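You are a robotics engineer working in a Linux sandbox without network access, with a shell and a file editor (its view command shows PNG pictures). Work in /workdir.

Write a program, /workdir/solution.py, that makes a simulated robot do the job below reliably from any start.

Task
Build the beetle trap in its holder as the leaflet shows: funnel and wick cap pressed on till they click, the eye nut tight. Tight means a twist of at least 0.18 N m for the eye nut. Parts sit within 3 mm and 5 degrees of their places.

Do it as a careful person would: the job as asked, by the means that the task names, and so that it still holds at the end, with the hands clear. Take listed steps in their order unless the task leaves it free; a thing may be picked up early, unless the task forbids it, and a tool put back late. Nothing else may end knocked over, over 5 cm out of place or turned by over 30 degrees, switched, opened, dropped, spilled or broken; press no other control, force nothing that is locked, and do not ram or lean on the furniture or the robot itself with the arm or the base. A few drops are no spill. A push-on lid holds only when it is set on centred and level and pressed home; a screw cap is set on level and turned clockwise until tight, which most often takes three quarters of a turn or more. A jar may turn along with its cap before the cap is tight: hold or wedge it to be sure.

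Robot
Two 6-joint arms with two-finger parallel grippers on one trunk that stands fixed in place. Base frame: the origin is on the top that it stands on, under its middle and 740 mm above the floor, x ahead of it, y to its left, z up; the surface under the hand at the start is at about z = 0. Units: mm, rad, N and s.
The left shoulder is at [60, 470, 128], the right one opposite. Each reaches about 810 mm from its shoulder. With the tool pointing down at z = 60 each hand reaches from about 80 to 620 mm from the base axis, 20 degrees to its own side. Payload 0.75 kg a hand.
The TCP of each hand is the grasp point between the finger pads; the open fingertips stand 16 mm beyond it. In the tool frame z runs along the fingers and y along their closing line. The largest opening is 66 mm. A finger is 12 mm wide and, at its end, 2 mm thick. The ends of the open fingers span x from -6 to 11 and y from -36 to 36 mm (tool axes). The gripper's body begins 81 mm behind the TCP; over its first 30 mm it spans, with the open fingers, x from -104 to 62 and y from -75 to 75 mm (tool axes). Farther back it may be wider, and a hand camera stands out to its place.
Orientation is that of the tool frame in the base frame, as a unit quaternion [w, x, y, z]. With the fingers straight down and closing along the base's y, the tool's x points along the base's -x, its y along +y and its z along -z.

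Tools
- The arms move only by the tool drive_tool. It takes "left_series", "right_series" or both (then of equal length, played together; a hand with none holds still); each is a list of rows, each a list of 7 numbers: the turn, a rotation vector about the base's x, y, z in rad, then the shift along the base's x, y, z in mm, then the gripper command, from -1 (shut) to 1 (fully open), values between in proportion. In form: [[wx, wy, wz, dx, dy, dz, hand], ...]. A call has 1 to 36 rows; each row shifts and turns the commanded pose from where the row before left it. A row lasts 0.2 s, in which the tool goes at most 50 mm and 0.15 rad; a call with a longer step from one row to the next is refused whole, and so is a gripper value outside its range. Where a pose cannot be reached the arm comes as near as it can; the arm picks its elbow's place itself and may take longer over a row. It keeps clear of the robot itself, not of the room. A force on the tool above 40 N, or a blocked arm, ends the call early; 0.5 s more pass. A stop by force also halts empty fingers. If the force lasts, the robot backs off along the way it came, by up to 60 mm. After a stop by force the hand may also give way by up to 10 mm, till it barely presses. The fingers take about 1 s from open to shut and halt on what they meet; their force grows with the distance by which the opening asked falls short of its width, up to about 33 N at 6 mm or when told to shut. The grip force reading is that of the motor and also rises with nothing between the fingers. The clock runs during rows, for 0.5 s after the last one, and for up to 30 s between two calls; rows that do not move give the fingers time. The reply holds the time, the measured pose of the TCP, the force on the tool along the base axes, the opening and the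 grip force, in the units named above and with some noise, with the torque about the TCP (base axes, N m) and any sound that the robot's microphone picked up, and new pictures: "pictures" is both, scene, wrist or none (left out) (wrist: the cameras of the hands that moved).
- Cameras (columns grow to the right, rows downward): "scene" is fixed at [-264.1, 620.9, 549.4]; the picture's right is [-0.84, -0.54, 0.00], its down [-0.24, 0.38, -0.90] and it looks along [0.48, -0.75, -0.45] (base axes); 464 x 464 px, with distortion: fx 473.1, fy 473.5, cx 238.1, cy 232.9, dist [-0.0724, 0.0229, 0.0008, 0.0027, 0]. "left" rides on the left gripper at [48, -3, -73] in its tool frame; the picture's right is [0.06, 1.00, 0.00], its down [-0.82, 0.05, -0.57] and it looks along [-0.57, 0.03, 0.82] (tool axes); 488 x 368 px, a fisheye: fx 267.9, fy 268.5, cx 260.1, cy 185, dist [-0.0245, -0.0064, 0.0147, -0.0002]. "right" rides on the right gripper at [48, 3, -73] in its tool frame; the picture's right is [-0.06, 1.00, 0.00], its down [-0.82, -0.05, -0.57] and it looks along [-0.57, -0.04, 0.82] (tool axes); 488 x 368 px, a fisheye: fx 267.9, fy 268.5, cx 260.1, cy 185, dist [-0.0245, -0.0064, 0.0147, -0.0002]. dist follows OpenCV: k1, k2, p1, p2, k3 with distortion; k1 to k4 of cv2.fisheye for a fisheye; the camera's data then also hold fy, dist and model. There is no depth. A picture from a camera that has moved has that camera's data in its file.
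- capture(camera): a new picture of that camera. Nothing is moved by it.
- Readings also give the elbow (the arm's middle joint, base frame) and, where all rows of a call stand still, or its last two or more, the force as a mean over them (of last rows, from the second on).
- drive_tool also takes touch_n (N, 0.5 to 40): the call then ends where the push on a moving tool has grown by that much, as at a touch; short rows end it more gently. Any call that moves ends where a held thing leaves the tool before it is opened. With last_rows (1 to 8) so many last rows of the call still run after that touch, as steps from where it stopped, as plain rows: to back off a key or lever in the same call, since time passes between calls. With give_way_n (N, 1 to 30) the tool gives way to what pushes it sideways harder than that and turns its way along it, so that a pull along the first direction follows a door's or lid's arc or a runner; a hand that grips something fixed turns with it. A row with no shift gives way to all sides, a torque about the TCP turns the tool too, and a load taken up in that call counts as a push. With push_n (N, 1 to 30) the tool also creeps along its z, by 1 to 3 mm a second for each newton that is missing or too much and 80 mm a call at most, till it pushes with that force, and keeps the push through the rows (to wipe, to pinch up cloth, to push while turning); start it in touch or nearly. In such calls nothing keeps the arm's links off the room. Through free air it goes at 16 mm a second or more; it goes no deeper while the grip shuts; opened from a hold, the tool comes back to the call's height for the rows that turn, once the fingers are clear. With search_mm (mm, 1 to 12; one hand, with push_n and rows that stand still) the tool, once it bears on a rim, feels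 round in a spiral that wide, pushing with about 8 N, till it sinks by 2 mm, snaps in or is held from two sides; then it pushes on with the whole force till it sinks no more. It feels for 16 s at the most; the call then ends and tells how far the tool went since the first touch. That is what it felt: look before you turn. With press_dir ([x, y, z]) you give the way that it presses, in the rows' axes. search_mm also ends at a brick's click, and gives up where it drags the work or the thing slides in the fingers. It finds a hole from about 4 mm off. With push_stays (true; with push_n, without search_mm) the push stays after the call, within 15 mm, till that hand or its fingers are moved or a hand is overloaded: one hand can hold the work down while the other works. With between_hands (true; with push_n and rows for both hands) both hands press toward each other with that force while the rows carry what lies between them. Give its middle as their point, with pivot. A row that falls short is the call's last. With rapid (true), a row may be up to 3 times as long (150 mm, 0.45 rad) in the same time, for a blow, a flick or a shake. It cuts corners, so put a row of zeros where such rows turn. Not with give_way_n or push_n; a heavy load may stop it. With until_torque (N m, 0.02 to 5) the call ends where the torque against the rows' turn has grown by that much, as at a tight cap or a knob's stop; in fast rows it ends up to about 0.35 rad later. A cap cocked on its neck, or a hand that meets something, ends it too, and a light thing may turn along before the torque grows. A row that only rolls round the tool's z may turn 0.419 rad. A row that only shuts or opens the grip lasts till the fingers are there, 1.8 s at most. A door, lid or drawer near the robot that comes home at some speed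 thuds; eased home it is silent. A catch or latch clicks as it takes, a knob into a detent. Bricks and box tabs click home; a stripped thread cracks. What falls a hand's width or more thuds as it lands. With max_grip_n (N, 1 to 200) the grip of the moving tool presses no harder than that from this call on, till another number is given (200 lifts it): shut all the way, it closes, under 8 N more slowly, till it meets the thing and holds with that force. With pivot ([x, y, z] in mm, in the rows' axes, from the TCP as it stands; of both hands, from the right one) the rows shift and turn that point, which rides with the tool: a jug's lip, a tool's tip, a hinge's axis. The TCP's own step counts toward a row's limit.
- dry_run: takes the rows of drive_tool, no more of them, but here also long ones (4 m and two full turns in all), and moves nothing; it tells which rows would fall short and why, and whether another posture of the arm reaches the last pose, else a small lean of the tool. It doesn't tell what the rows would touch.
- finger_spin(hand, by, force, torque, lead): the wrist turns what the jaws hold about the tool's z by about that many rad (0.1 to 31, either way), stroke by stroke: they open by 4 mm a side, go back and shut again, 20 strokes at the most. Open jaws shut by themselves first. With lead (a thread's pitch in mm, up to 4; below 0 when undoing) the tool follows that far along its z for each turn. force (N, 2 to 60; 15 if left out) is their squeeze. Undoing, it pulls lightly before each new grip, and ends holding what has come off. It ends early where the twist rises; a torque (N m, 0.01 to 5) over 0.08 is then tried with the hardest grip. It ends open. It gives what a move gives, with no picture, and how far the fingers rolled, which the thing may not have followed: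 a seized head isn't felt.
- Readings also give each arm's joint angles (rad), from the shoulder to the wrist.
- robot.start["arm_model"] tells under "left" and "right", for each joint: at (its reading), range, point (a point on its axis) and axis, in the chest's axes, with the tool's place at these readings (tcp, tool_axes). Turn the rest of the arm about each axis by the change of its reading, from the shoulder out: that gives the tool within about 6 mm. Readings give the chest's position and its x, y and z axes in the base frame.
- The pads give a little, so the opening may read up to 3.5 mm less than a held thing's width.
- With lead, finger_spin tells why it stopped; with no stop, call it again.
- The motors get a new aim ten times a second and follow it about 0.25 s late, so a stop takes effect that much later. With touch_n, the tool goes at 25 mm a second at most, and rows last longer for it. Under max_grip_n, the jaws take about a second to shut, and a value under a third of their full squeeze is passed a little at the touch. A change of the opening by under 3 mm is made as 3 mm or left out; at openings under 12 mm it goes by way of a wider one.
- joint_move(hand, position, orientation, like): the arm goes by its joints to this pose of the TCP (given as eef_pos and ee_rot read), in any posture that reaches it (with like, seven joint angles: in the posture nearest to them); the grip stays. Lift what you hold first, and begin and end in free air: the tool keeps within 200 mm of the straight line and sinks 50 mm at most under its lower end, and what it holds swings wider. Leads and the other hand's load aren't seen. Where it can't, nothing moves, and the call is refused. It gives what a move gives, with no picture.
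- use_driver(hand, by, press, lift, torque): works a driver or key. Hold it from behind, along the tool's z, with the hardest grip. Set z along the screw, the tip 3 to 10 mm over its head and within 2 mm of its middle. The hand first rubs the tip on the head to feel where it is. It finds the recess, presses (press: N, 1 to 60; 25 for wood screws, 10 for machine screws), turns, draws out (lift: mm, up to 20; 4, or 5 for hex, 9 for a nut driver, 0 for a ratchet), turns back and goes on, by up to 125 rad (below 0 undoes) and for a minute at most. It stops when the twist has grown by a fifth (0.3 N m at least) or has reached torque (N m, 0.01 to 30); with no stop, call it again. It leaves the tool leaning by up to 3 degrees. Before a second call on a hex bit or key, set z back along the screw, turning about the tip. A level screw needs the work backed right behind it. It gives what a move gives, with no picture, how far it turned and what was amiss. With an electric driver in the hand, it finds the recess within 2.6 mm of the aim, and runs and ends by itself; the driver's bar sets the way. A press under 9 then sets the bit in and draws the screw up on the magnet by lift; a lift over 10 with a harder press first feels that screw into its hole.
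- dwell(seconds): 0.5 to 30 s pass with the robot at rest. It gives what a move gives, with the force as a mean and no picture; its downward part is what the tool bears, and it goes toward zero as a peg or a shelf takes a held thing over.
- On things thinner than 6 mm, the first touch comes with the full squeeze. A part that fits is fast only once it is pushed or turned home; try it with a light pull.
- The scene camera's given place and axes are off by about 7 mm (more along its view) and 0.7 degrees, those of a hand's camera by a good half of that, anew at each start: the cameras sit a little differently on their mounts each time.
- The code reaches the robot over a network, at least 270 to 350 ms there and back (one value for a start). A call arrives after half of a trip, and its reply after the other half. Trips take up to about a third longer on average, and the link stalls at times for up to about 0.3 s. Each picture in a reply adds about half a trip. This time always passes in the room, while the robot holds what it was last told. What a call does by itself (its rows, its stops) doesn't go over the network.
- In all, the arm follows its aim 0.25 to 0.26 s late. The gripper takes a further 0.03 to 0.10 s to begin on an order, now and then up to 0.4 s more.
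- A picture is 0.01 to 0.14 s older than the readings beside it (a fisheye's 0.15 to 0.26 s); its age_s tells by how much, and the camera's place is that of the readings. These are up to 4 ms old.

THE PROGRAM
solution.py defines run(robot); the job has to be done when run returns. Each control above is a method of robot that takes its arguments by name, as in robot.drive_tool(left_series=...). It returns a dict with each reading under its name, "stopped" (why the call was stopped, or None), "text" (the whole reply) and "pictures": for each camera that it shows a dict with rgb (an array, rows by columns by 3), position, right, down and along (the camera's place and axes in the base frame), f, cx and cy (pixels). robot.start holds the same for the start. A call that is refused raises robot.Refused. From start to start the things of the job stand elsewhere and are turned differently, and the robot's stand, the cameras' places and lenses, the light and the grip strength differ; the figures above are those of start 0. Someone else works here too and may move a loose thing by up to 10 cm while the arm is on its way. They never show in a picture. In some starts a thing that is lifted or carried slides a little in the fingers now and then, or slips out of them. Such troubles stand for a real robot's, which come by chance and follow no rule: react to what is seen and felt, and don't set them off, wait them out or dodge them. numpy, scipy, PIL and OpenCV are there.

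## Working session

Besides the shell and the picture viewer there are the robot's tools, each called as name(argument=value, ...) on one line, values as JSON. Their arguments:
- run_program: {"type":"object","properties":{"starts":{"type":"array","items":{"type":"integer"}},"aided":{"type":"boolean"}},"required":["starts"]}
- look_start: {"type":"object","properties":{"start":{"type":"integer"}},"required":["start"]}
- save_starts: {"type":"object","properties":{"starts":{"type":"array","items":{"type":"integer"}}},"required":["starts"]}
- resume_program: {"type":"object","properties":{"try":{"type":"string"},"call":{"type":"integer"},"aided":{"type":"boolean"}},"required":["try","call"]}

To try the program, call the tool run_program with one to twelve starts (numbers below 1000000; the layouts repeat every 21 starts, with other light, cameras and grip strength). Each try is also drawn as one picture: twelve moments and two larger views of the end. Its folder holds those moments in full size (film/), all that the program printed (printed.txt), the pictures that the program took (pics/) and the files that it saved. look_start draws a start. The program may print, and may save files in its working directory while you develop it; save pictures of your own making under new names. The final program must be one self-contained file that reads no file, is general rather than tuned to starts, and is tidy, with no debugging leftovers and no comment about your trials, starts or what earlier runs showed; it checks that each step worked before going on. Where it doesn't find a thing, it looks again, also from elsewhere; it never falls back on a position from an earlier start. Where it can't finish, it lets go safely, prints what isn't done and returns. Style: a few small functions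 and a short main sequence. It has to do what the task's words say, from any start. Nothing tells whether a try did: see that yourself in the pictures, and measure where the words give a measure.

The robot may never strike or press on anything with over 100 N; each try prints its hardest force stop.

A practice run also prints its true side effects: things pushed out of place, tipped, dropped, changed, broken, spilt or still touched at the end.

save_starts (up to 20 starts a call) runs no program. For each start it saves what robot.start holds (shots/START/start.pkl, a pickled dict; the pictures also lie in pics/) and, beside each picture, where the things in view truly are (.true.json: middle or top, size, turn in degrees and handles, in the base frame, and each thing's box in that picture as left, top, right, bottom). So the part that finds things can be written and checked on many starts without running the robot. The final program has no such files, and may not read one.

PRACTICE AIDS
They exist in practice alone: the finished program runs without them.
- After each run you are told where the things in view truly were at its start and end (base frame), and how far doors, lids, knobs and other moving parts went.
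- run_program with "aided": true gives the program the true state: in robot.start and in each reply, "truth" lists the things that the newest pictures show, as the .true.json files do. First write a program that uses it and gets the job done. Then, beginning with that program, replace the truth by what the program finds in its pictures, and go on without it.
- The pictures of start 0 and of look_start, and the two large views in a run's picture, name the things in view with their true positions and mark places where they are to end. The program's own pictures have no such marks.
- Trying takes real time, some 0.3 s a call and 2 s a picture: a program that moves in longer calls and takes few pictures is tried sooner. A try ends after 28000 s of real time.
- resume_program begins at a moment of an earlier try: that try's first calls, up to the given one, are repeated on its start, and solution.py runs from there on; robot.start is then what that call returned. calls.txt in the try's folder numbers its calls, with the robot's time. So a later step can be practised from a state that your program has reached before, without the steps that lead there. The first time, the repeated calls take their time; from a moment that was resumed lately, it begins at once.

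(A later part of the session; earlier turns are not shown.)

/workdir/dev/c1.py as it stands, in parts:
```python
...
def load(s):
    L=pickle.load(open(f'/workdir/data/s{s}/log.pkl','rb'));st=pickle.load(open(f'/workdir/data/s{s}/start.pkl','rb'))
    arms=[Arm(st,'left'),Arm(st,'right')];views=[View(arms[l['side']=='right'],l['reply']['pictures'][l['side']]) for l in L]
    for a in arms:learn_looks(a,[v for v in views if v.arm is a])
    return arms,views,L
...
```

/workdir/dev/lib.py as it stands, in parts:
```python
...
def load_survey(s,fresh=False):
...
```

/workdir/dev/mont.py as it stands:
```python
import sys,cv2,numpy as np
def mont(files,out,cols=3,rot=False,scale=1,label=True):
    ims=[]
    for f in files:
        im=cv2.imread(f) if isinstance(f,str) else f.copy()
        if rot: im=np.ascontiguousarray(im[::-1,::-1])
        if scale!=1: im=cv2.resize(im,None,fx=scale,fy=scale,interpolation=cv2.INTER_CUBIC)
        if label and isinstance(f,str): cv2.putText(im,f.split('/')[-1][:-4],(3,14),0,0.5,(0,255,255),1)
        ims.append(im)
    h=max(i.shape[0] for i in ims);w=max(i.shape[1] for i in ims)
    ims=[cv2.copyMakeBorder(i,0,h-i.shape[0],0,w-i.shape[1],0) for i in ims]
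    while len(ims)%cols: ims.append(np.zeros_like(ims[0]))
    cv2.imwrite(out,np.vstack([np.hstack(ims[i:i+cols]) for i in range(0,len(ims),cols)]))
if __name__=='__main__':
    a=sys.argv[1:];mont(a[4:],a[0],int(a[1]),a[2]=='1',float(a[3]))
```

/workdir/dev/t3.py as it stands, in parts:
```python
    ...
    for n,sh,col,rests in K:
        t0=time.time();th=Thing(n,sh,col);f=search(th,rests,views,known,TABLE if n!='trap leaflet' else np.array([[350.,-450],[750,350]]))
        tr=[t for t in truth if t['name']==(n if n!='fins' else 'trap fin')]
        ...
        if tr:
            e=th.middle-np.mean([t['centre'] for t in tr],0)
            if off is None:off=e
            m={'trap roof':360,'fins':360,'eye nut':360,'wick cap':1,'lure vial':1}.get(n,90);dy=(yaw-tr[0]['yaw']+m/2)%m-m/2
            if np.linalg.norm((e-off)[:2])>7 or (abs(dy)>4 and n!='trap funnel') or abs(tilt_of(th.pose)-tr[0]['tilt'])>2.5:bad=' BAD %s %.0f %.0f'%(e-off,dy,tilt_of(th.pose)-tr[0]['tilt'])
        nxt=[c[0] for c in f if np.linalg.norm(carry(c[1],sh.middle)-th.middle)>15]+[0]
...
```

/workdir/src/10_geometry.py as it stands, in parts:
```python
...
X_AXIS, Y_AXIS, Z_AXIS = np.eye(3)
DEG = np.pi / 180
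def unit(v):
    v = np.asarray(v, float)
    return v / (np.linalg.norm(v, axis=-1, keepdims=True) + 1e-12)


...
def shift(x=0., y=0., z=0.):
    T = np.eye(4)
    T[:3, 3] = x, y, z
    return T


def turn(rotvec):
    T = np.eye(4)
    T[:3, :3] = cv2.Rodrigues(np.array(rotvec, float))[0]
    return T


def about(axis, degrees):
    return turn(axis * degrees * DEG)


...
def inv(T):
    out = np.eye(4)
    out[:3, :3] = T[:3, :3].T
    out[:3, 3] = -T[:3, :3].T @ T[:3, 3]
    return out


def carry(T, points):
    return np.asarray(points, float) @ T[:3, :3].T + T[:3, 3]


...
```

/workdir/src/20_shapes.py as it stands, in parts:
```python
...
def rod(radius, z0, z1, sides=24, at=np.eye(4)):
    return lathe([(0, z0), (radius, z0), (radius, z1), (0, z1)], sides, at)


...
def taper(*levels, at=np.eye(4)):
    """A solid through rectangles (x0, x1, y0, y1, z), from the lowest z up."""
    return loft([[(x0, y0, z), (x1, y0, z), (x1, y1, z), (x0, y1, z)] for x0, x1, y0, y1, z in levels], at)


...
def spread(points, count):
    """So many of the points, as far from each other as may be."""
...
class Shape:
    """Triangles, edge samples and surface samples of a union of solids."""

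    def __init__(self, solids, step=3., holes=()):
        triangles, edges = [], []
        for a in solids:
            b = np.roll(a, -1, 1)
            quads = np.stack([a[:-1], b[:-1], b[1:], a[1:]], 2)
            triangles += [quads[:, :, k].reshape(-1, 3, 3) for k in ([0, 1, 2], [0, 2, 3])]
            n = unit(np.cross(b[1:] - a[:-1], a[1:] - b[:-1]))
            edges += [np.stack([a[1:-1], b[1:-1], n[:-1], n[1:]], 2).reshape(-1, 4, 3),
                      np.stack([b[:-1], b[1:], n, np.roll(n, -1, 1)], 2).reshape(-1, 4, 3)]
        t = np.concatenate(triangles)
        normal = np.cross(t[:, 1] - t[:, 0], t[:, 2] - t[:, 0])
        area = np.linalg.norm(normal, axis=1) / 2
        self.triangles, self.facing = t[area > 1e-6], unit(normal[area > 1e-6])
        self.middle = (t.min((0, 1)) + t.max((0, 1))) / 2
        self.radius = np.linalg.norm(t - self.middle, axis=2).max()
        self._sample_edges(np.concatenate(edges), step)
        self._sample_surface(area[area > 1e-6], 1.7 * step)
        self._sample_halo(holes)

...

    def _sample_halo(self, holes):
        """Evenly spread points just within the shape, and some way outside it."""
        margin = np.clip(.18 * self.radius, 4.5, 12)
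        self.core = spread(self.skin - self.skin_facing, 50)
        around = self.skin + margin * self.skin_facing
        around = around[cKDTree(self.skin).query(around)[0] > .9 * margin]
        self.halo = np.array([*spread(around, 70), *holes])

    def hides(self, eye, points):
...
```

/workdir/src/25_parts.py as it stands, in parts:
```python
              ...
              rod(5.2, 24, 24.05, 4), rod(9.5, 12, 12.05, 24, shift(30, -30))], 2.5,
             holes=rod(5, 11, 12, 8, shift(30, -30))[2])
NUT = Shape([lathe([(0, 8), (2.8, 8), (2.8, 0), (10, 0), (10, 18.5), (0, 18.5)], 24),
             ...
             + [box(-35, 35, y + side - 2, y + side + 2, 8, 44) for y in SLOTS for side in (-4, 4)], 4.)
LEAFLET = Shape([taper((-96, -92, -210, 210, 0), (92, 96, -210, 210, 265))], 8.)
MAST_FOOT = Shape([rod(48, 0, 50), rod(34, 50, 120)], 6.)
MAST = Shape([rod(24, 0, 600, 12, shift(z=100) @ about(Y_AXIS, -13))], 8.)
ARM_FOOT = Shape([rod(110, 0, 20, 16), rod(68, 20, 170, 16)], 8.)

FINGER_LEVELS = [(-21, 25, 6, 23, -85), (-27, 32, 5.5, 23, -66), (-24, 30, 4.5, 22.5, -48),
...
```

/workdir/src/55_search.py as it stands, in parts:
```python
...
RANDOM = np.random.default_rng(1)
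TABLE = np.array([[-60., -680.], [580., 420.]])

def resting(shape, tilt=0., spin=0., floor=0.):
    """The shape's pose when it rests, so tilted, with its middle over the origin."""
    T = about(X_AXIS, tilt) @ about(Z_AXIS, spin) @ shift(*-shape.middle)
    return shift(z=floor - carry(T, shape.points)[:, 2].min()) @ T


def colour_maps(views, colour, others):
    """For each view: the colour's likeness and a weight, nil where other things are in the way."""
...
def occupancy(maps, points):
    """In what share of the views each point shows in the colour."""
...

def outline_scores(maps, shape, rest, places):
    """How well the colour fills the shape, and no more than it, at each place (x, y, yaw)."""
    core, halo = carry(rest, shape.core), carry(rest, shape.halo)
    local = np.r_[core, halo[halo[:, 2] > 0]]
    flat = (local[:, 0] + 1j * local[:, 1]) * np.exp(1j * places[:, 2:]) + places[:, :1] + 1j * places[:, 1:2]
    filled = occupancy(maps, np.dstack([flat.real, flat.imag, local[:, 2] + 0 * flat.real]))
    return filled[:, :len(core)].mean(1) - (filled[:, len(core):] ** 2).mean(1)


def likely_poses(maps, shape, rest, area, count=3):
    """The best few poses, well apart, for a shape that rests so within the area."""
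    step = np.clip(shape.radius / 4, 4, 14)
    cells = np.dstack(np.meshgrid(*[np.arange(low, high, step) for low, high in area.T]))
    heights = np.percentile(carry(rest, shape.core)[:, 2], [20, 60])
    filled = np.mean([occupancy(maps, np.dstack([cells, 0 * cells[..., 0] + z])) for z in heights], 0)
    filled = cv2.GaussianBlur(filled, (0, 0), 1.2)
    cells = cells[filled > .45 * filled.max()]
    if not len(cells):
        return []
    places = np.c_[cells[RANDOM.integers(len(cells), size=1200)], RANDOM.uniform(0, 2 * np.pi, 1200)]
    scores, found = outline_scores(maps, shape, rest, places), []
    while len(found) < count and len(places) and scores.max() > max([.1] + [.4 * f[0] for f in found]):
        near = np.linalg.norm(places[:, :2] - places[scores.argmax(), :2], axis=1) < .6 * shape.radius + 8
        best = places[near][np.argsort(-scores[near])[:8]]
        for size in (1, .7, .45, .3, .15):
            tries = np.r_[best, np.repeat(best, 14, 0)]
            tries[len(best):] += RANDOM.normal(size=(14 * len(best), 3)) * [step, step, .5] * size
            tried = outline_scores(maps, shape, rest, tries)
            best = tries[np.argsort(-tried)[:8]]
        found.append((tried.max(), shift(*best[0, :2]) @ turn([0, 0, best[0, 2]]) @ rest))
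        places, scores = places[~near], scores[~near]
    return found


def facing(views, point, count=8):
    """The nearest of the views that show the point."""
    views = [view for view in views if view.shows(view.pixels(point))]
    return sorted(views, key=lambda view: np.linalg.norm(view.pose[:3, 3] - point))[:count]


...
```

```bash
cd /workdir; python - <<'E'
p='/workdir/src/55_search.py';s=open(p).read()
i=s.index('def outline_scores');j=s.index('def facing')
s=s[:i]+'''def outline_scores(maps, shape, rest, places):
    """How well the colour fills the shape, and no more than it, at each place (x, y, yaw)."""
    core, halo = carry(rest, shape.core), carry(rest, shape.halo)
    local = np.r_[core, halo[halo[:, 2] > 0]]
    flat = (local[:, 0] + 1j * local[:, 1]) * np.exp(1j * places[:, 2:]) + places[:, :1] + 1j * places[:, 1:2]
    filled = occupancy(maps, np.dstack([flat.real, flat.imag, local[:, 2] + 0 * flat.real]))
    return filled[:, :len(core)].mean(1) - (filled[:, len(core):] ** 2).mean(1)


def likely_places(maps, shape, rest, area, step, count=1200):
    """Places (x, y, yaw) drawn where a patch of the colour stands out."""
    cells = np.dstack(np.meshgrid(*[np.arange(low, high, step) for low, high in area.T]))
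    heights = np.percentile(carry(rest, shape.core)[:, 2], [20, 60])
    filled = np.mean([occupancy(maps, np.dstack([cells, 0 * cells[..., 0] + z])) for z in heights], 0)
    patch, around = (cv2.GaussianBlur(filled, (0, 0), s * shape.radius / step, borderType=cv2.BORDER_CONSTANT)
                     for s in (.3, 1.5))
    odds = np.maximum(patch - around, 1e-3).ravel().astype(float) ** 3
    return np.c_[RANDOM.choice(cells.reshape(-1, 2), count, p=odds / odds.sum()), RANDOM.uniform(0, 2 * np.pi, count)]


def likely_poses(maps, shape, rest, area, count=3):
    """The best few poses, well apart, for a shape that rests so within the area; with their scores."""
    step = np.clip(shape.radius / 4, 4, 25)
    places = likely_places(maps, shape, rest, area, step)
    scores, found = outline_scores(maps, shape, rest, places), []
    while len(found) < count and len(places) and scores.max() > max([.08] + [.4 * f[0] for f in found]):
        near = np.linalg.norm(places[:, :2] - places[scores.argmax(), :2], axis=1) < .4 * shape.radius + 8
        best = places[near][np.argsort(-scores[near])[:8]]
        for across, yaw in ((.8, .4), (.5, .25), (.3, .15), (.1, 3), (.2, .1), (.1, .05)):
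            tries = np.r_[best, np.repeat(best, 14, 0)]
            tries[len(best):] += RANDOM.normal(size=(14 * len(best), 3)) * [across * step, across * step, yaw]
            tried = outline_scores(maps, shape, rest, tries)
            best = tries[np.argsort(-tried)[:8]]
        found.append((tried.max(), shift(*best[0, :2]) @ turn([0, 0, best[0, 2]]) @ rest))
        places, scores = places[~near], scores[~near]
    return found


'''+s[j:]
s=s.replace("TABLE = np.array([[-60., -680.], [580., 420.]])","TABLE = np.array([[-60., -700.], [720., 450.]])")
open(p,'w').write(s)
p='/workdir/src/20_shapes.py';s=open(p).read()
s=s.replace("step=3., holes=()):","step=3., holes=(), flat=False):").replace("self._sample_halo(holes)","self._sample_halo(holes, flat)").replace("def _sample_halo(self, holes):","def _sample_halo(self, holes, flat):")
s=s.replace('''margin = np.clip(.18 * self.radius, 4.5, 12)''','''margin = max(.15 * self.radius, 4.5)''')
s=s.replace('''        around = self.skin + margin * self.skin_facing
''','''        around = self.skin + margin * self.skin_facing
        if flat:
            around = self.points + margin * unit(self.points - self.middle) * 1.4
''')
open(p,'w').write(s)
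p='/workdir/src/25_parts.py';s=open(p).read()
s=s.replace("(92, 96, -210, 210, 265))], 8.)","(92, 96, -210, 210, 265))], 8., flat=True)")
s=s.replace("holes=rod(5, 11, 12, 8, shift(30, -30))[2]","holes=rod(4, 11, 12, 16, shift(30, -30))[2]")
open(p,'w').write(s)
E
sed -i "s/,TABLE if n!='trap leaflet' else np.array(\[\[350.,-450\],\[750,350\]\]))/)/; s/e=th.middle-np.mean/e=th.middle-[0,0,18*(n=='fins')]-np.mean/; s/\[:2\])>7 or (abs(dy)>4/[:2])>13 or (abs(dy)>8/; s/>2.5:bad/>4:bad/" dev/t3.py
export OMP_NUM_THREADS=1 OPENBLAS_NUM_THREADS=1; python dev/t3.py "range(0,11)" > /tmp/a & python dev/t3.py "range(11,21)" > /tmp/b; wait; cat /tmp/a /tmp/b
```

```text
0 | roof 71/25 | flip 0.21 0.15 | fins 55/44 | funn 63/29 | hold 62/0 | leaf 33/32 BAD [-23.93  51.71   0.35] 15 1 | jar 59/21 | stra 53/32 | cap 77/55 | nut 63/44 | vial 66/0
1 | roof 68/29 | flip 0.22 0.17 | fins 49/0 | funn 60/38 | hold 56/0 | leaf 42/39 BAD [132.41  15.07   0.45] 1 1 | jar 62/28 | stra 53/9 | cap 72/53 | nut 57/17 | vial 54/0
2 | roof 69/30 | flip 0.20 0.17 | fins 54/43 | funn 53/33 | hold 56/0 | leaf 36/33 BAD [ 46.74 -27.57   0.24] -28 1 | jar 53/24 | stra 50/31 | cap 73/53 | nut 63/42 | vial 48/0
3 | roof 70/29 | flip 0.22 0.15 | fins 59/0 | funn 61/30 | hold 58/0 | leaf 37/36 BAD [-49.18 -13.07  -0.3 ] 13 0 | jar 61/28 | stra 55/33 | cap 76/55 | nut 65/42 | vial 63/0
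4 | roof 71/33 | flip 0.21 0.16 | fins 56/0 | funn 58/35 | hold 57/0 | leaf 37/33 BAD [ 57.1  -51.38  -0.07] -20 1 | jar 60/25 | stra 57/31 | cap 77/57 | nut 62/44 | vial 66/0
5 | roof 70/28 | flip 0.21 0.15 | fins 60/45 | funn 31/30 BAD [-15.28 -23.16   1.96] -9 -2 | hold 57/0 | leaf 39/37 BAD [-20.11  -7.96   1.04] 8 2 | jar 55/29 | stra 58/29 | cap 75/52 | nut 59/41 | vial 43/0
6 | roof 69/25 | flip 0.22 0.16 | fins 50/23 | funn 62/33 | hold 57/0 | leaf 35/33 BAD [ -7.71 -53.     0.03] -42 1 | jar 60/27 | stra 59/33 | cap 73/52 | nut 58/40 | vial 70/0
7 | roof 70/27 | flip 0.21 0.14 | fins 55/42 | funn 65/34 | hold 59/0 | leaf 36/36 BAD [41.96  4.25  0.59] -42 1 | jar 66/24 | stra 54/35 | cap 73/54 | nut 62/45 | vial 61/0
8 | roof 71/26 | flip 0.21 0.16 | fins 59/43 | funn 63/31 | hold 57/0 | leaf 29/28 BAD [-14.92  84.91   0.21] -42 1 | jar 63/23 | stra 53/30 | cap 73/54 | nut 61/40 | vial 56/0
9 | roof 68/26 | flip 0.23 0.16 | fins 56/0 | funn 56/31 | hold 57/0 | leaf 31/27 BAD [-748.76  407.24   -0.11] 10 1 | jar 57/24 | stra 58/30 | cap 76/49 | nut 59/32 | vial 50/0
10 | roof 70/22 | flip 0.22 0.15 | fins 56/46 | funn 53/30 | hold 57/0 | leaf 40/35 BAD [-42.27 -17.31  -0.01] 12 0 | jar 68/31 | stra 56/32 | cap 52/51 BAD [ -44.39 -152.76    0.53] -0 0 | nut 43/30 BAD [406.14 486.52   0.71] 140 0 | vial 10/9 BAD [ 64.33 153.36  -7.84] 0 0
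11 | roof 70/30 | flip 0.21 0.13 | fins 54/23 | funn 60/31 | hold 58/0 | leaf 36/34 BAD [ 71.29 -31.     0.66] -19 1 | jar 62/29 | stra 55/29 | cap 73/51 | nut 61/44 | vial 57/0
12 | roof 69/27 | flip 0.23 0.16 | fins 60/0 | funn 58/31 | hold 55/0 | leaf 32/30 BAD [27.89 -4.99  0.56] 40 0 | jar 60/28 | stra 56/28 | cap 72/51 | nut 61/40 | vial 54/0
13 | roof 72/34 | flip 0.22 0.16 | fins 47/26 | funn 60/37 | hold 54/0 | leaf 38/36 BAD [-85.93  23.39  -0.25] -1 1 | jar 60/22 | stra 53/21 | cap 77/57 | nut 47/36 BAD [ 2.73 29.86  0.01] -179 -0 | vial 64/0
14 | roof 69/27 | flip 0.22 0.16 | fins 52/25 | funn 62/34 | hold 58/0 | leaf 31/30 BAD [-73.9   26.31  -0.88] -6 0 | jar 67/28 | stra 54/32 | cap 75/58 | nut 62/44 | vial 64/0
15 | roof 61/28 | flip 0.23 0.19 | fins 43/23 | funn 60/31 | hold 55/0 | leaf 41/36 BAD [-26.23  -1.5    0.89] 4 2 | jar 56/15 | stra 55/29 | cap 66/52 | nut 59/44 | vial 55/0
16 | roof 65/33 | flip 0.23 0.17 | fins 48/25 | funn 63/33 | hold 56/0 | leaf 30/28 BAD [-29.35 -25.4    0.43] 29 0 | jar 51/27 | stra 57/31 | cap 66/53 | nut 60/39 BAD [-1.02 -1.14  1.16] 9 -0 | vial 47/0
17 | roof 69/25 | flip 0.20 0.14 | fins 53/42 | funn 59/29 | hold 54/0 | leaf 30/27 BAD [-36.37  15.31  -0.1 ] -43 1 | jar 54/29 | stra 54/29 | cap 71/52 | nut 59/42 | vial 69/0
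18 | roof 70/26 | flip 0.23 0.16 | fins 50/41 | funn 60/30 | hold 56/0 | leaf 42/37 BAD [-32.74 -10.6    0.16] 13 2 | jar 55/24 | stra 54/32 | cap 74/54 | nut 62/46 | vial 67/0
19 | roof 67/24 | flip 0.21 0.17 | fins 52/22 | funn 59/30 | hold 55/0 | leaf 42/39 BAD [-31.2    7.53   0.42] 10 2 | jar 55/29 | stra 55/27 | cap 73/44 | nut 48/40 | vial 42/0
20 | roof 70/31 | flip 0.20 0.13 | fins 54/25 | funn 62/35 | hold 58/0 | leaf 31/31 BAD [-64.59  31.4   -0.7 ] 21 2 | jar 55/25 | stra 55/32 | cap 79/52 | nut 61/43 | vial 40/0
```

```bash
cd /workdir; cat > dev/t6.py <<'E'
exec(open('/workdir/dev/lib.py').read())
ims=[]
for s in (1,6,9):
    arms,views,truth=load_survey(s);T={t['name']:t for t in truth};t=T['trap leaflet']
    F=pickle.load(open(f'data/found{s}.pkl','rb'))
    maps=colour_maps(views,'pale',[]);rest=resting(LEAFLET)
    P=F['trap leaflet']
    print(outline_scores(maps,LEAFLET,rest,np.array([[*t['centre'][:2],(t['yaw']+90)*DEG],[*carry(P,LEAFLET.middle)[:2],np.arctan2(P[1,0],P[0,0])]])))
    P=shift(*t['centre'][:2])@about(Z_AXIS,t['yaw']+90)
    a,b=np.meshgrid(np.linspace(-.3,1.3,200),np.linspace(-350,350,300))
    pts=carry(P,np.dstack([-96+192*a,b,265*a]));ims.append((occupancy(maps,pts)*255).astype(np.uint8))
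    g=np.dstack(np.meshgrid(np.arange(-100,900,3.),np.arange(-500,400,3.)))
    ims.append((occupancy(maps,np.dstack([g,0*g[...,0]]))*255).astype(np.uint8))
mont([cv2.cvtColor(i,cv2.COLOR_GRAY2BGR) for i in ims],'m.png',6)
E
python dev/t6.py
```

```text
[0.62 0.56]
[0.55 0.58]
[0.58 0.51]
```

View /workdir/m.png

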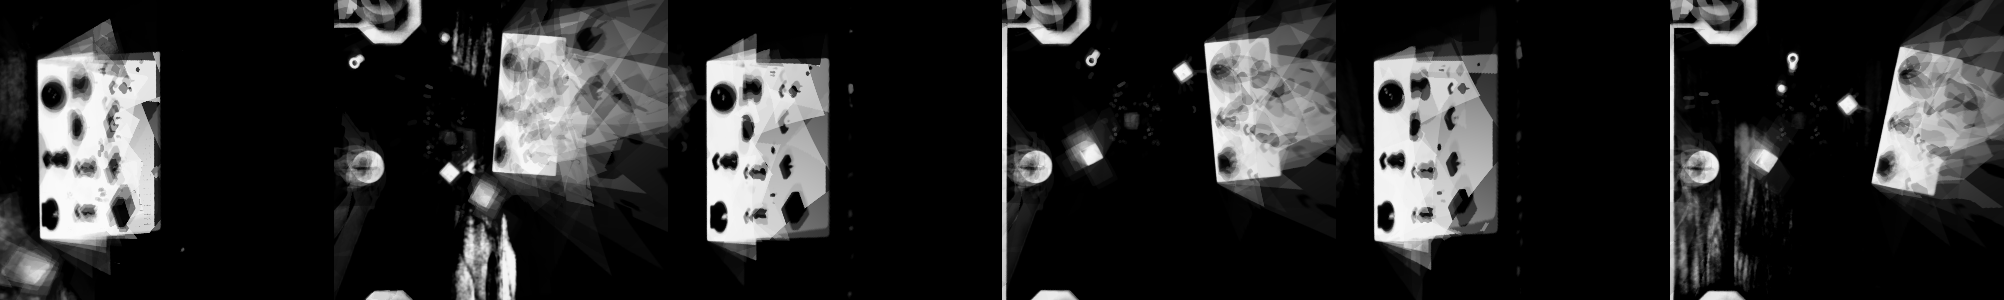

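```bash
cd /workdir; python - <<'E'
p='/workdir/src/20_shapes.py';s=open(p).read()
s=s.replace("step=3., holes=(), flat=False):","step=3., holes=()):").replace("self._sample_halo(holes, flat)","self._sample_halo(holes)").replace("def _sample_halo(self, holes, flat):","def _sample_halo(self, holes):")
s=s.replace('''        if flat:
            around = self.points + margin * unit(self.points - self.middle) * 1.4
''','')
s=s.replace("margin = max(.15 * self.radius, 4.5)","margin = np.clip(.15 * self.radius, 4.5, 16)")
s=s.replace("self.halo = np.array([*spread(around, 70), *holes])","self.halo = np.array([*spread(around, 70 - len(holes)), *holes])")
open(p,'w').write(s)
p='/workdir/src/25_parts.py';s=open(p).read()
s=s.replace("(92, 96, -210, 210, 265))], 8., flat=True)","""(92, 96, -210, 210, 265))], 8.,
                holes=[(x, y, 1) for x in (-105, -125) for y in range(-210, 211, 21)]
                + [(-96 + .72 * z, y, z) for y in (-220, -240, 220, 240) for z in range(1, 100, 15)])""")
open(p,'w').write(s)
p='/workdir/src/55_search.py';s=open(p).read()
s=s.replace("for across, yaw in ((.8, .4), (.5, .25), (.3, .15), (.1, 3), (.2, .1), (.1, .05)):","for across, yaw in ((1, .5), (.8, .3), (.5, .2), (.3, .15), (.1, 3), (.2, .1), (.1, .05)):")
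s=s.replace("def likely_places(maps, shape, rest, area, step, count=1200)","def likely_places(maps, shape, rest, area, step, count=2000)")
open(p,'w').write(s)
E
export OMP_NUM_THREADS=1 OPENBLAS_NUM_THREADS=1; python dev/t3.py "range(0,11)" > /tmp/a & python dev/t3.py "range(11,21)" > /tmp/b; wait; cat /tmp/a /tmp/b | sed 's/| flip [0-9. ]*//; s/| hold [0-9/]*//'
```

```text
0 | roof 72/25 | fins 55/0 | funn 63/29  | leaf 48/31 BAD [-37.27   3.89   0.08] 4 1 | jar 59/29 | stra 54/34 | cap 77/56 | nut 63/48 | vial 66/0
1 | roof 68/31 | fins 50/0 | funn 60/38  | leaf 42/32 BAD [-15.86   0.73  -0.63] -6 1 | jar 62/33 | stra 53/25 | cap 72/53 | nut 57/41 | vial 54/0
2 | roof 70/30 | fins 54/43 | funn 52/30  | leaf 52/37 BAD [-28.5   -6.42  -1.62] 0 1 | jar 53/25 | stra 50/34 | cap 73/54 | nut 63/33 | vial 48/0
3 | roof 70/28 | fins 58/47 | funn 60/30  | leaf 68/48 | jar 61/32 | stra 55/36 | cap 76/55 | nut 65/42 | vial 62/0
4 | roof 72/33 | fins 57/0 | funn 59/33  | leaf 55/36 BAD [-35.89   5.14  -0.78] -3 1 | jar 60/31 | stra 56/36 | cap 77/56 | nut 62/44 | vial 66/0
5 | roof 70/16 | fins 60/0 | funn 58/30  | leaf 55/32 | jar 56/31 | stra 58/31 | cap 75/51 | nut 59/32 | vial 43/0
6 | roof 70/28 | fins 50/0 | funn 62/31  | leaf 50/46 BAD [-24.24 -54.02  -0.14] 12 2 | jar 60/24 | stra 59/33 | cap 73/51 | nut 58/41 | vial 69/0
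7 | roof 71/29 | fins 55/0 | funn 65/31  | leaf 45/32 BAD [-38.06  -2.46   0.26] -0 0 | jar 66/30 | stra 55/39 | cap 73/54 | nut 62/45 | vial 61/0
8 | roof 72/25 | fins 59/24 | funn 63/31  | leaf 37/35 BAD [-87.26  16.38   0.79] 22 1 | jar 59/30 | stra 53/32 | cap 72/55 | nut 61/43 | vial 56/0
9 | roof 69/26 | fins 56/0 | funn 60/31  | leaf 49/27 BAD [-35.96  -2.8   -0.85] 1 3 | jar 57/29 | stra 59/33 | cap 76/49 | nut 59/41 | vial 50/0
10 | roof 71/22 | fins 56/0 | funn 57/31  | leaf 50/43 BAD [-39.69  -5.84  -0.29] 3 0 | jar 68/41 | stra 56/30 | cap 53/51 BAD [ -44.69 -153.33    0.22] 0 0 | nut 49/33 BAD [402.48 487.34   0.73] 131 -0 | vial 10/9 BAD [ 68.73 181.42  -7.86] -0 0
11 | roof 71/27 | fins 55/22 | funn 59/32  | leaf 70/53 | jar 62/25 | stra 55/33 | cap 73/51 | nut 62/44 | vial 57/0
12 | roof 69/30 | fins 60/0 | funn 58/30  | leaf 61/38 | jar 60/22 | stra 55/41 | cap 72/51 | nut 61/40 | vial 54/0
13 | roof 71/33 | fins 46/28 | funn 60/37  | leaf 58/42 BAD [-23.38   6.63  -0.56] -2 2 | jar 59/15 | stra 53/21 | cap 77/57 | nut 65/16 | vial 64/0
14 | roof 70/30 | fins 52/25 | funn 62/32  | leaf 54/42 BAD [-27.54  -6.18  -1.33] 0 1 | jar 67/41 | stra 54/42 | cap 75/57 | nut 62/49 | vial 64/0
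15 | roof 60/25 | fins 43/22 | funn 60/31  | leaf 33/32 BAD [-138.64   33.48    1.28] -39 2 | jar 56/18 | stra 54/36 | cap 66/53 | nut 59/39 | vial 55/0
16 | roof 66/32 | fins 48/26 | funn 63/33  | leaf 53/39 BAD [-38.74  -0.93  -0.2 ] 2 1 | jar 51/27 | stra 58/33 | cap 66/52 | nut 60/39 BAD [-0.99 -1.18  1.14] 9 -0 | vial 47/0
17 | roof 69/26 | fins 54/0 | funn 59/29  | leaf 59/34 BAD [-27.74  -5.65   0.62] -9 2 | jar 54/29 | stra 54/15 | cap 72/51 | nut 59/42 | vial 69/0
18 | roof 71/27 | fins 51/24 | funn 60/32  | leaf 56/33 BAD [-20.75  -0.93  -1.8 ] -1 2 | jar 55/34 | stra 54/37 | cap 74/60 | nut 62/46 | vial 67/0
19 | roof 67/24 | fins 52/0 | funn 60/30  | leaf 30/26 BAD [24.71 65.47  0.32] -31 0 | jar 55/27 | stra 55/24 | cap 73/43 | nut 48/41 BAD [ 1.45 -0.57  1.88] -8 -0 | vial 42/0
20 | roof 70/31 | fins 55/0 | funn 62/34  | leaf 45/42 BAD [-26.83 -56.11  -0.65] 24 1 | jar 55/23 | stra 56/31 | cap 79/52 | nut 61/43 | vial 40/0
```

```bash
cd /workdir; python - <<'E'
p='/workdir/src/25_parts.py';s=open(p).read()
i=s.index('LEAFLET =');j=s.index('MAST_FOOT')
s=s[:i]+'''LEAFLET = Shape([taper((-96, -92, -210, 210, 0), (92, 96, -210, 210, 265))], 8.)
LEAFLET.core = np.array([(-96 + .72 * z, y, z) for y in range(-200, 201, 25) for z in (8, 20, 60)])
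LEAFLET.halo = np.array([(x, y, 1) for x in (-105, -125) for y in range(-200, 201, 40)]
                        + [(-96 + .72 * z, y, z) for y in (-220, -240, 220, 240) for z in (1, 10, 20, 30)])
'''+s[j:]
open(p,'w').write(s)
E
export OMP_NUM_THREADS=1 OPENBLAS_NUM_THREADS=1; python dev/t3.py "range(0,11)" > /tmp/a & python dev/t3.py "range(11,21)" > /tmp/b; wait; cat /tmp/a /tmp/b | sed 's/| flip [0-9. ]*//; s/| hold [0-9/]*//; s/| roof [0-9/]* | fins [0-9/]* | funn [0-9/]*//; s/| jar [0-9/]* | stra [0-9/]* //'
cat > dev/t7.py <<'E'
exec(open('/workdir/dev/lib.py').read())
for s in range(21):
    F=pickle.load(open(f'data/found{s}.pkl','rb'));H=F['holder'];p=H[:2,3];yaw=(np.arctan2(H[1,0],H[0,0])/DEG+45)%90-45
    f=F['trap funnel'];g=lambda n:tuple(int(x) for x in F[n][:2,3])
    print(s,'H',p.round(),round(yaw),'dR %d dL %d'%(np.hypot(*(p-[60,-470])),np.hypot(*(p-[60,470]))),'leafgap %d'%(-96-carry(inv(F['trap leaflet']),H[:3,3])[0]),'fun',g('trap funnel'),'dir %d'%(np.arctan2(f[1,2],f[0,2])/DEG),'jar',g('catch jar'),'str',g('drain strainer'),'roof',g('trap roof'),'nut',g('eye nut'),'vial',g('lure vial'),'cap',g('wick cap'))
E
python dev/t7.py
```

```text
0   | leaf 72/62 | cap 77/56 | nut 63/35 | vial 66/0
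1   | leaf 64/19 | cap 72/52 | nut 57/40 | vial 54/0
2   | leaf 72/58 | cap 73/53 | nut 63/44 | vial 49/0
3   | leaf 77/57 | cap 76/55 | nut 65/42 | vial 62/0
4   | leaf 76/49 | cap 77/56 | nut 62/44 | vial 66/0
5   | leaf 76/65 | cap 75/50 | nut 59/33 | vial 43/0
6   | leaf 76/50 | cap 73/51 | nut 58/49 | vial 69/0
7   | leaf 68/30 | cap 73/54 | nut 62/45 | vial 61/0
8   | leaf 72/61 | cap 73/54 | nut 61/43 | vial 56/0
9   | leaf 65/29 | cap 76/49 | nut 59/41 | vial 50/0
10   | leaf 75/62 | cap 52/52 BAD [ -44.4  -152.78    0.35] 0 0 | nut 48/35 BAD [406.09 486.59   0.81] 139 0 | vial 10/9 BAD [ 68.7  181.09  -7.79] -0 0
11   | leaf 77/37 | cap 73/51 | nut 61/44 | vial 57/0
12   | leaf 73/33 | cap 72/51 | nut 61/40 | vial 54/0
13   | leaf 76/49 | cap 77/57 | nut 65/48 | vial 64/0
14   | leaf 71/49 BAD [ 10.23 -11.3   -0.9 ] -1 2 | cap 75/58 | nut 62/44 | vial 64/0
15   | leaf 44/30 BAD [87.03 89.   -0.79] -7 3 | cap 66/53 | nut 59/40 | vial 55/0
16   | leaf 64/32 | cap 66/52 | nut 60/39 BAD [-1.   -1.15  1.14] 9 -0 | vial 46/0
17   | leaf 75/59 | cap 72/52 | nut 59/25 | vial 69/0
18   | leaf 80/53 | cap 74/54 | nut 62/46 | vial 67/0
19   | leaf 75/31 | cap 73/44 | nut 49/40 BAD [ 1.47 -0.75  1.9 ] -8 -0 | vial 42/0
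20   | leaf 75/50 | cap 79/52 | nut 61/43 | vial 40/0
0 H [284. -39.] 0 dR 485 dL 556 leafgap 237 fun (290, -135) dir -17 jar (55, 134) str (393, 70) roof (357, -416) nut (263, -292) vial (356, 202) cap (197, -329)
1 H [241. -93.] 0 dR 418 dL 591 leafgap 137 fun (321, -185) dir -155 jar (344, 85) str (245, 17) roof (358, -547) nut (-10, -329) vial (90, -77) cap (231, -386)
2 H [ 298. -140.] 0 dR 406 dL 654 leafgap 194 fun (297, -309) dir -60 jar (181, -129) str (368, 243) roof (311, -523) nut (457, -269) vial (113, -18) cap (170, -320)
3 H [291. -42.] 0 dR 486 dL 562 leafgap 186 fun (83, -7) dir -29 jar (141, 280) str (406, 231) roof (286, -395) nut (389, -219) vial (372, -3) cap (150, -349)
4 H [ 292. -138.] 0 dR 405 dL 650 leafgap 202 fun (-54, -182) dir -23 jar (151, -60) str (393, -230) roof (361, -609) nut (311, -317) vial (410, 57) cap (412, -355)
5 H [ 291. -143.] 0 dR 400 dL 654 leafgap 242 fun (425, -287) dir 105 jar (108, -157) str (103, -70) roof (321, -402) nut (153, -217) vial (169, 105) cap (231, -600)
6 H [ 292. -140.] 0 dR 403 dL 652 leafgap 231 fun (105, -162) dir -35 jar (167, -38) str (439, -285) roof (369, -543) nut (189, -343) vial (455, -175) cap (196, -564)
7 H [286. -39.] -1 dR 486 dL 556 leafgap 206 fun (303, -198) dir -173 jar (403, 215) str (348, -199) roof (354, -455) nut (360, -94) vial (286, 105) cap (181, -100)
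8 H [ 288. -145.] -1 dR 397 dL 655 leafgap 218 fun (211, -363) dir 103 jar (421, -58) str (412, 151) roof (333, -489) nut (22, -295) vial (154, -85) cap (175, -401)
9 H [ 289. -139.] 0 dR 401 dL 650 leafgap 243 fun (184, -217) dir -176 jar (188, -18) str (428, -188) roof (261, -486) nut (267, -294) vial (141, 227) cap (233, -236)
10 H [293. -42.] 0 dR 487 dL 562 leafgap 229 fun (163, -164) dir 3 jar (407, 282) str (184, -35) roof (334, -398) nut (508, 176) vial (344, 132) cap (123, -339)
11 H [ 189. -139.] 0 dR 355 dL 622 leafgap 208 fun (87, -157) dir 160 jar (319, -211) str (332, -41) roof (401, -476) nut (134, -316) vial (172, 25) cap (149, -606)
12 H [ 190. -138.] 0 dR 355 dL 622 leafgap 227 fun (387, -290) dir 150 jar (170, -13) str (356, -39) roof (259, -507) nut (90, -24) vial (160, 126) cap (105, -352)
13 H [ 284. -139.] 0 dR 400 dL 648 leafgap 238 fun (16, -172) dir -53 jar (210, -4) str (166, 75) roof (353, -618) nut (219, -463) vial (287, -32) cap (307, -394)
14 H [ 281. -143.] -1 dR 394 dL 651 leafgap 258 fun (433, -95) dir -111 jar (159, -233) str (112, 180) roof (238, -532) nut (206, -341) vial (453, -36) cap (375, -350)
15 H [ 293. -140.] 0 dR 403 dL 652 leafgap -352 fun (233, -339) dir -13 jar (78, -228) str (126, -134) roof (486, -570) nut (260, -235) vial (162, 52) cap (355, -577)
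16 H [ 288. -137.] 1 dR 403 dL 648 leafgap 249 fun (129, -277) dir 14 jar (93, -19) str (425, -86) roof (390, -521) nut (186, -400) vial (137, 182) cap (358, -222)
17 H [ 287. -135.] 0 dR 404 dL 646 leafgap 258 fun (409, -342) dir 91 jar (128, -110) str (369, 112) roof (320, -492) nut (149, -355) vial (420, 279) cap (173, -186)
18 H [ 237. -141.] 0 dR 373 dL 636 leafgap 227 fun (306, -440) dir 79 jar (124, 4) str (201, -319) roof (435, -540) nut (170, -409) vial (351, -117) cap (-4, -327)
19 H [ 285. -140.] 0 dR 399 dL 650 leafgap 186 fun (198, -268) dir 0 jar (247, -18) str (385, 33) roof (327, -548) nut (195, -262) vial (78, -216) cap (227, -391)
20 H [ 291. -141.] 0 dR 401 dL 653 leafgap 221 fun (110, -270) dir 3 jar (164, -27) str (429, 30) roof (261, -531) nut (187, -125) vial (244, -4) cap (386, -243)
```

```bash
cd /workdir; cat dev/logm.py; python - <<'E'
import pickle
L=pickle.load(open('/workdir/runs/005_start0/log.pkl','rb'))
print([(i,l['side'][0],l['tag']) for i,l in enumerate(L)])
E
cat > dev/t8.py <<'E'
exec(open('/workdir/dev/lib.py').read())
L=pickle.load(open('/workdir/runs/005_start0/log.pkl','rb'))
ims=[]
for i in (8,9,10,11,12,13,14,15,16,17):
    l=L[i];p=l['reply']['pictures'][l['side']]['rgb'];ims.append((255*(p[:260,60:460,::-1]/255.)**.7).astype(np.uint8))
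mont(ims,'m.png',4)
E
python dev/t8.py
```

```text
import sys,pickle,cv2,numpy as np
sys.path.insert(0,'/workdir/dev')
from mont import mont
run=sys.argv[1];idx=eval(sys.argv[2]);cols=int(sys.argv[3]);sc=float(sys.argv[4])
L=pickle.load(open(f'/workdir/runs/{run}/log.pkl','rb'));ims=[]
for i in idx:
    l=L[i];im=np.ascontiguousarray(l['reply']['pictures'][l['side']]['rgb'][::-1,::-1,::-1])
    im=cv2.resize(im,None,fx=sc,fy=sc,interpolation=cv2.INTER_CUBIC)
    cv2.putText(im,f"{i} {l['tag']}",(3,14),0,0.5,(0,255,255),1);ims.append(im)
mont(ims,'/workdir/m.png',cols)
[(0, 'r', 'roof 150 -60 5'), (1, 'r', 'roof 150 10 5'), (2, 'r', 'roof 150 10 45'), (3, 'r', 'roof 210 80 5'), (4, 'r', 'roof 150 80 45'), (5, 'r', 'nut 210 -30 45'), (6, 'r', 'nut 190 45 45'), (7, 'r', 'nut 210 100 45'), (8, 'r', 'funnel 220 -60 10'), (9, 'r', 'funnel 220 0 10'), (10, 'r', 'funnel 260 0 60'), (11, 'r', 'funnel 260 45 60'), (12, 'r', 'funnel 220 90 10'), (13, 'r', 'funnel 260 90 60'), (14, 'r', 'funnel 220 135 10'), (15, 'r', 'funnel 260 135 60'), (16, 'r', 'funnel 220 170 10'), (17, 'r', 'holder 190 0 45'), (18, 'l', 'vial 200 -100 5'), (19, 'l', 'vial 160 -100 45'), (20, 'l', 'vial 140 -40 5'), (21, 'l', 'strainer 140 -100 45'), (22, 'l', 'strainer 160 -40 45'), (23, 'l', 'rack 200 -160 5'), (24, 'l', 'rack 240 -160 45'), (25, 'l', 'rack 200 -100 5'), (26, 'l', 'rack 260 -100 45'), (27, 'l', 'rack 200 -45 5'), (28, 'l', 'rack 200 -45 45'), (29, 'l', 'rack 200 10 5'), (30, 'l', 'rack 200 10 45'), (31, 'l', 'rack 220 -100 75'), (32, 'l', 'jar 180 -160 45'), (33, 'l', 'jar 160 -100 45')]
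```

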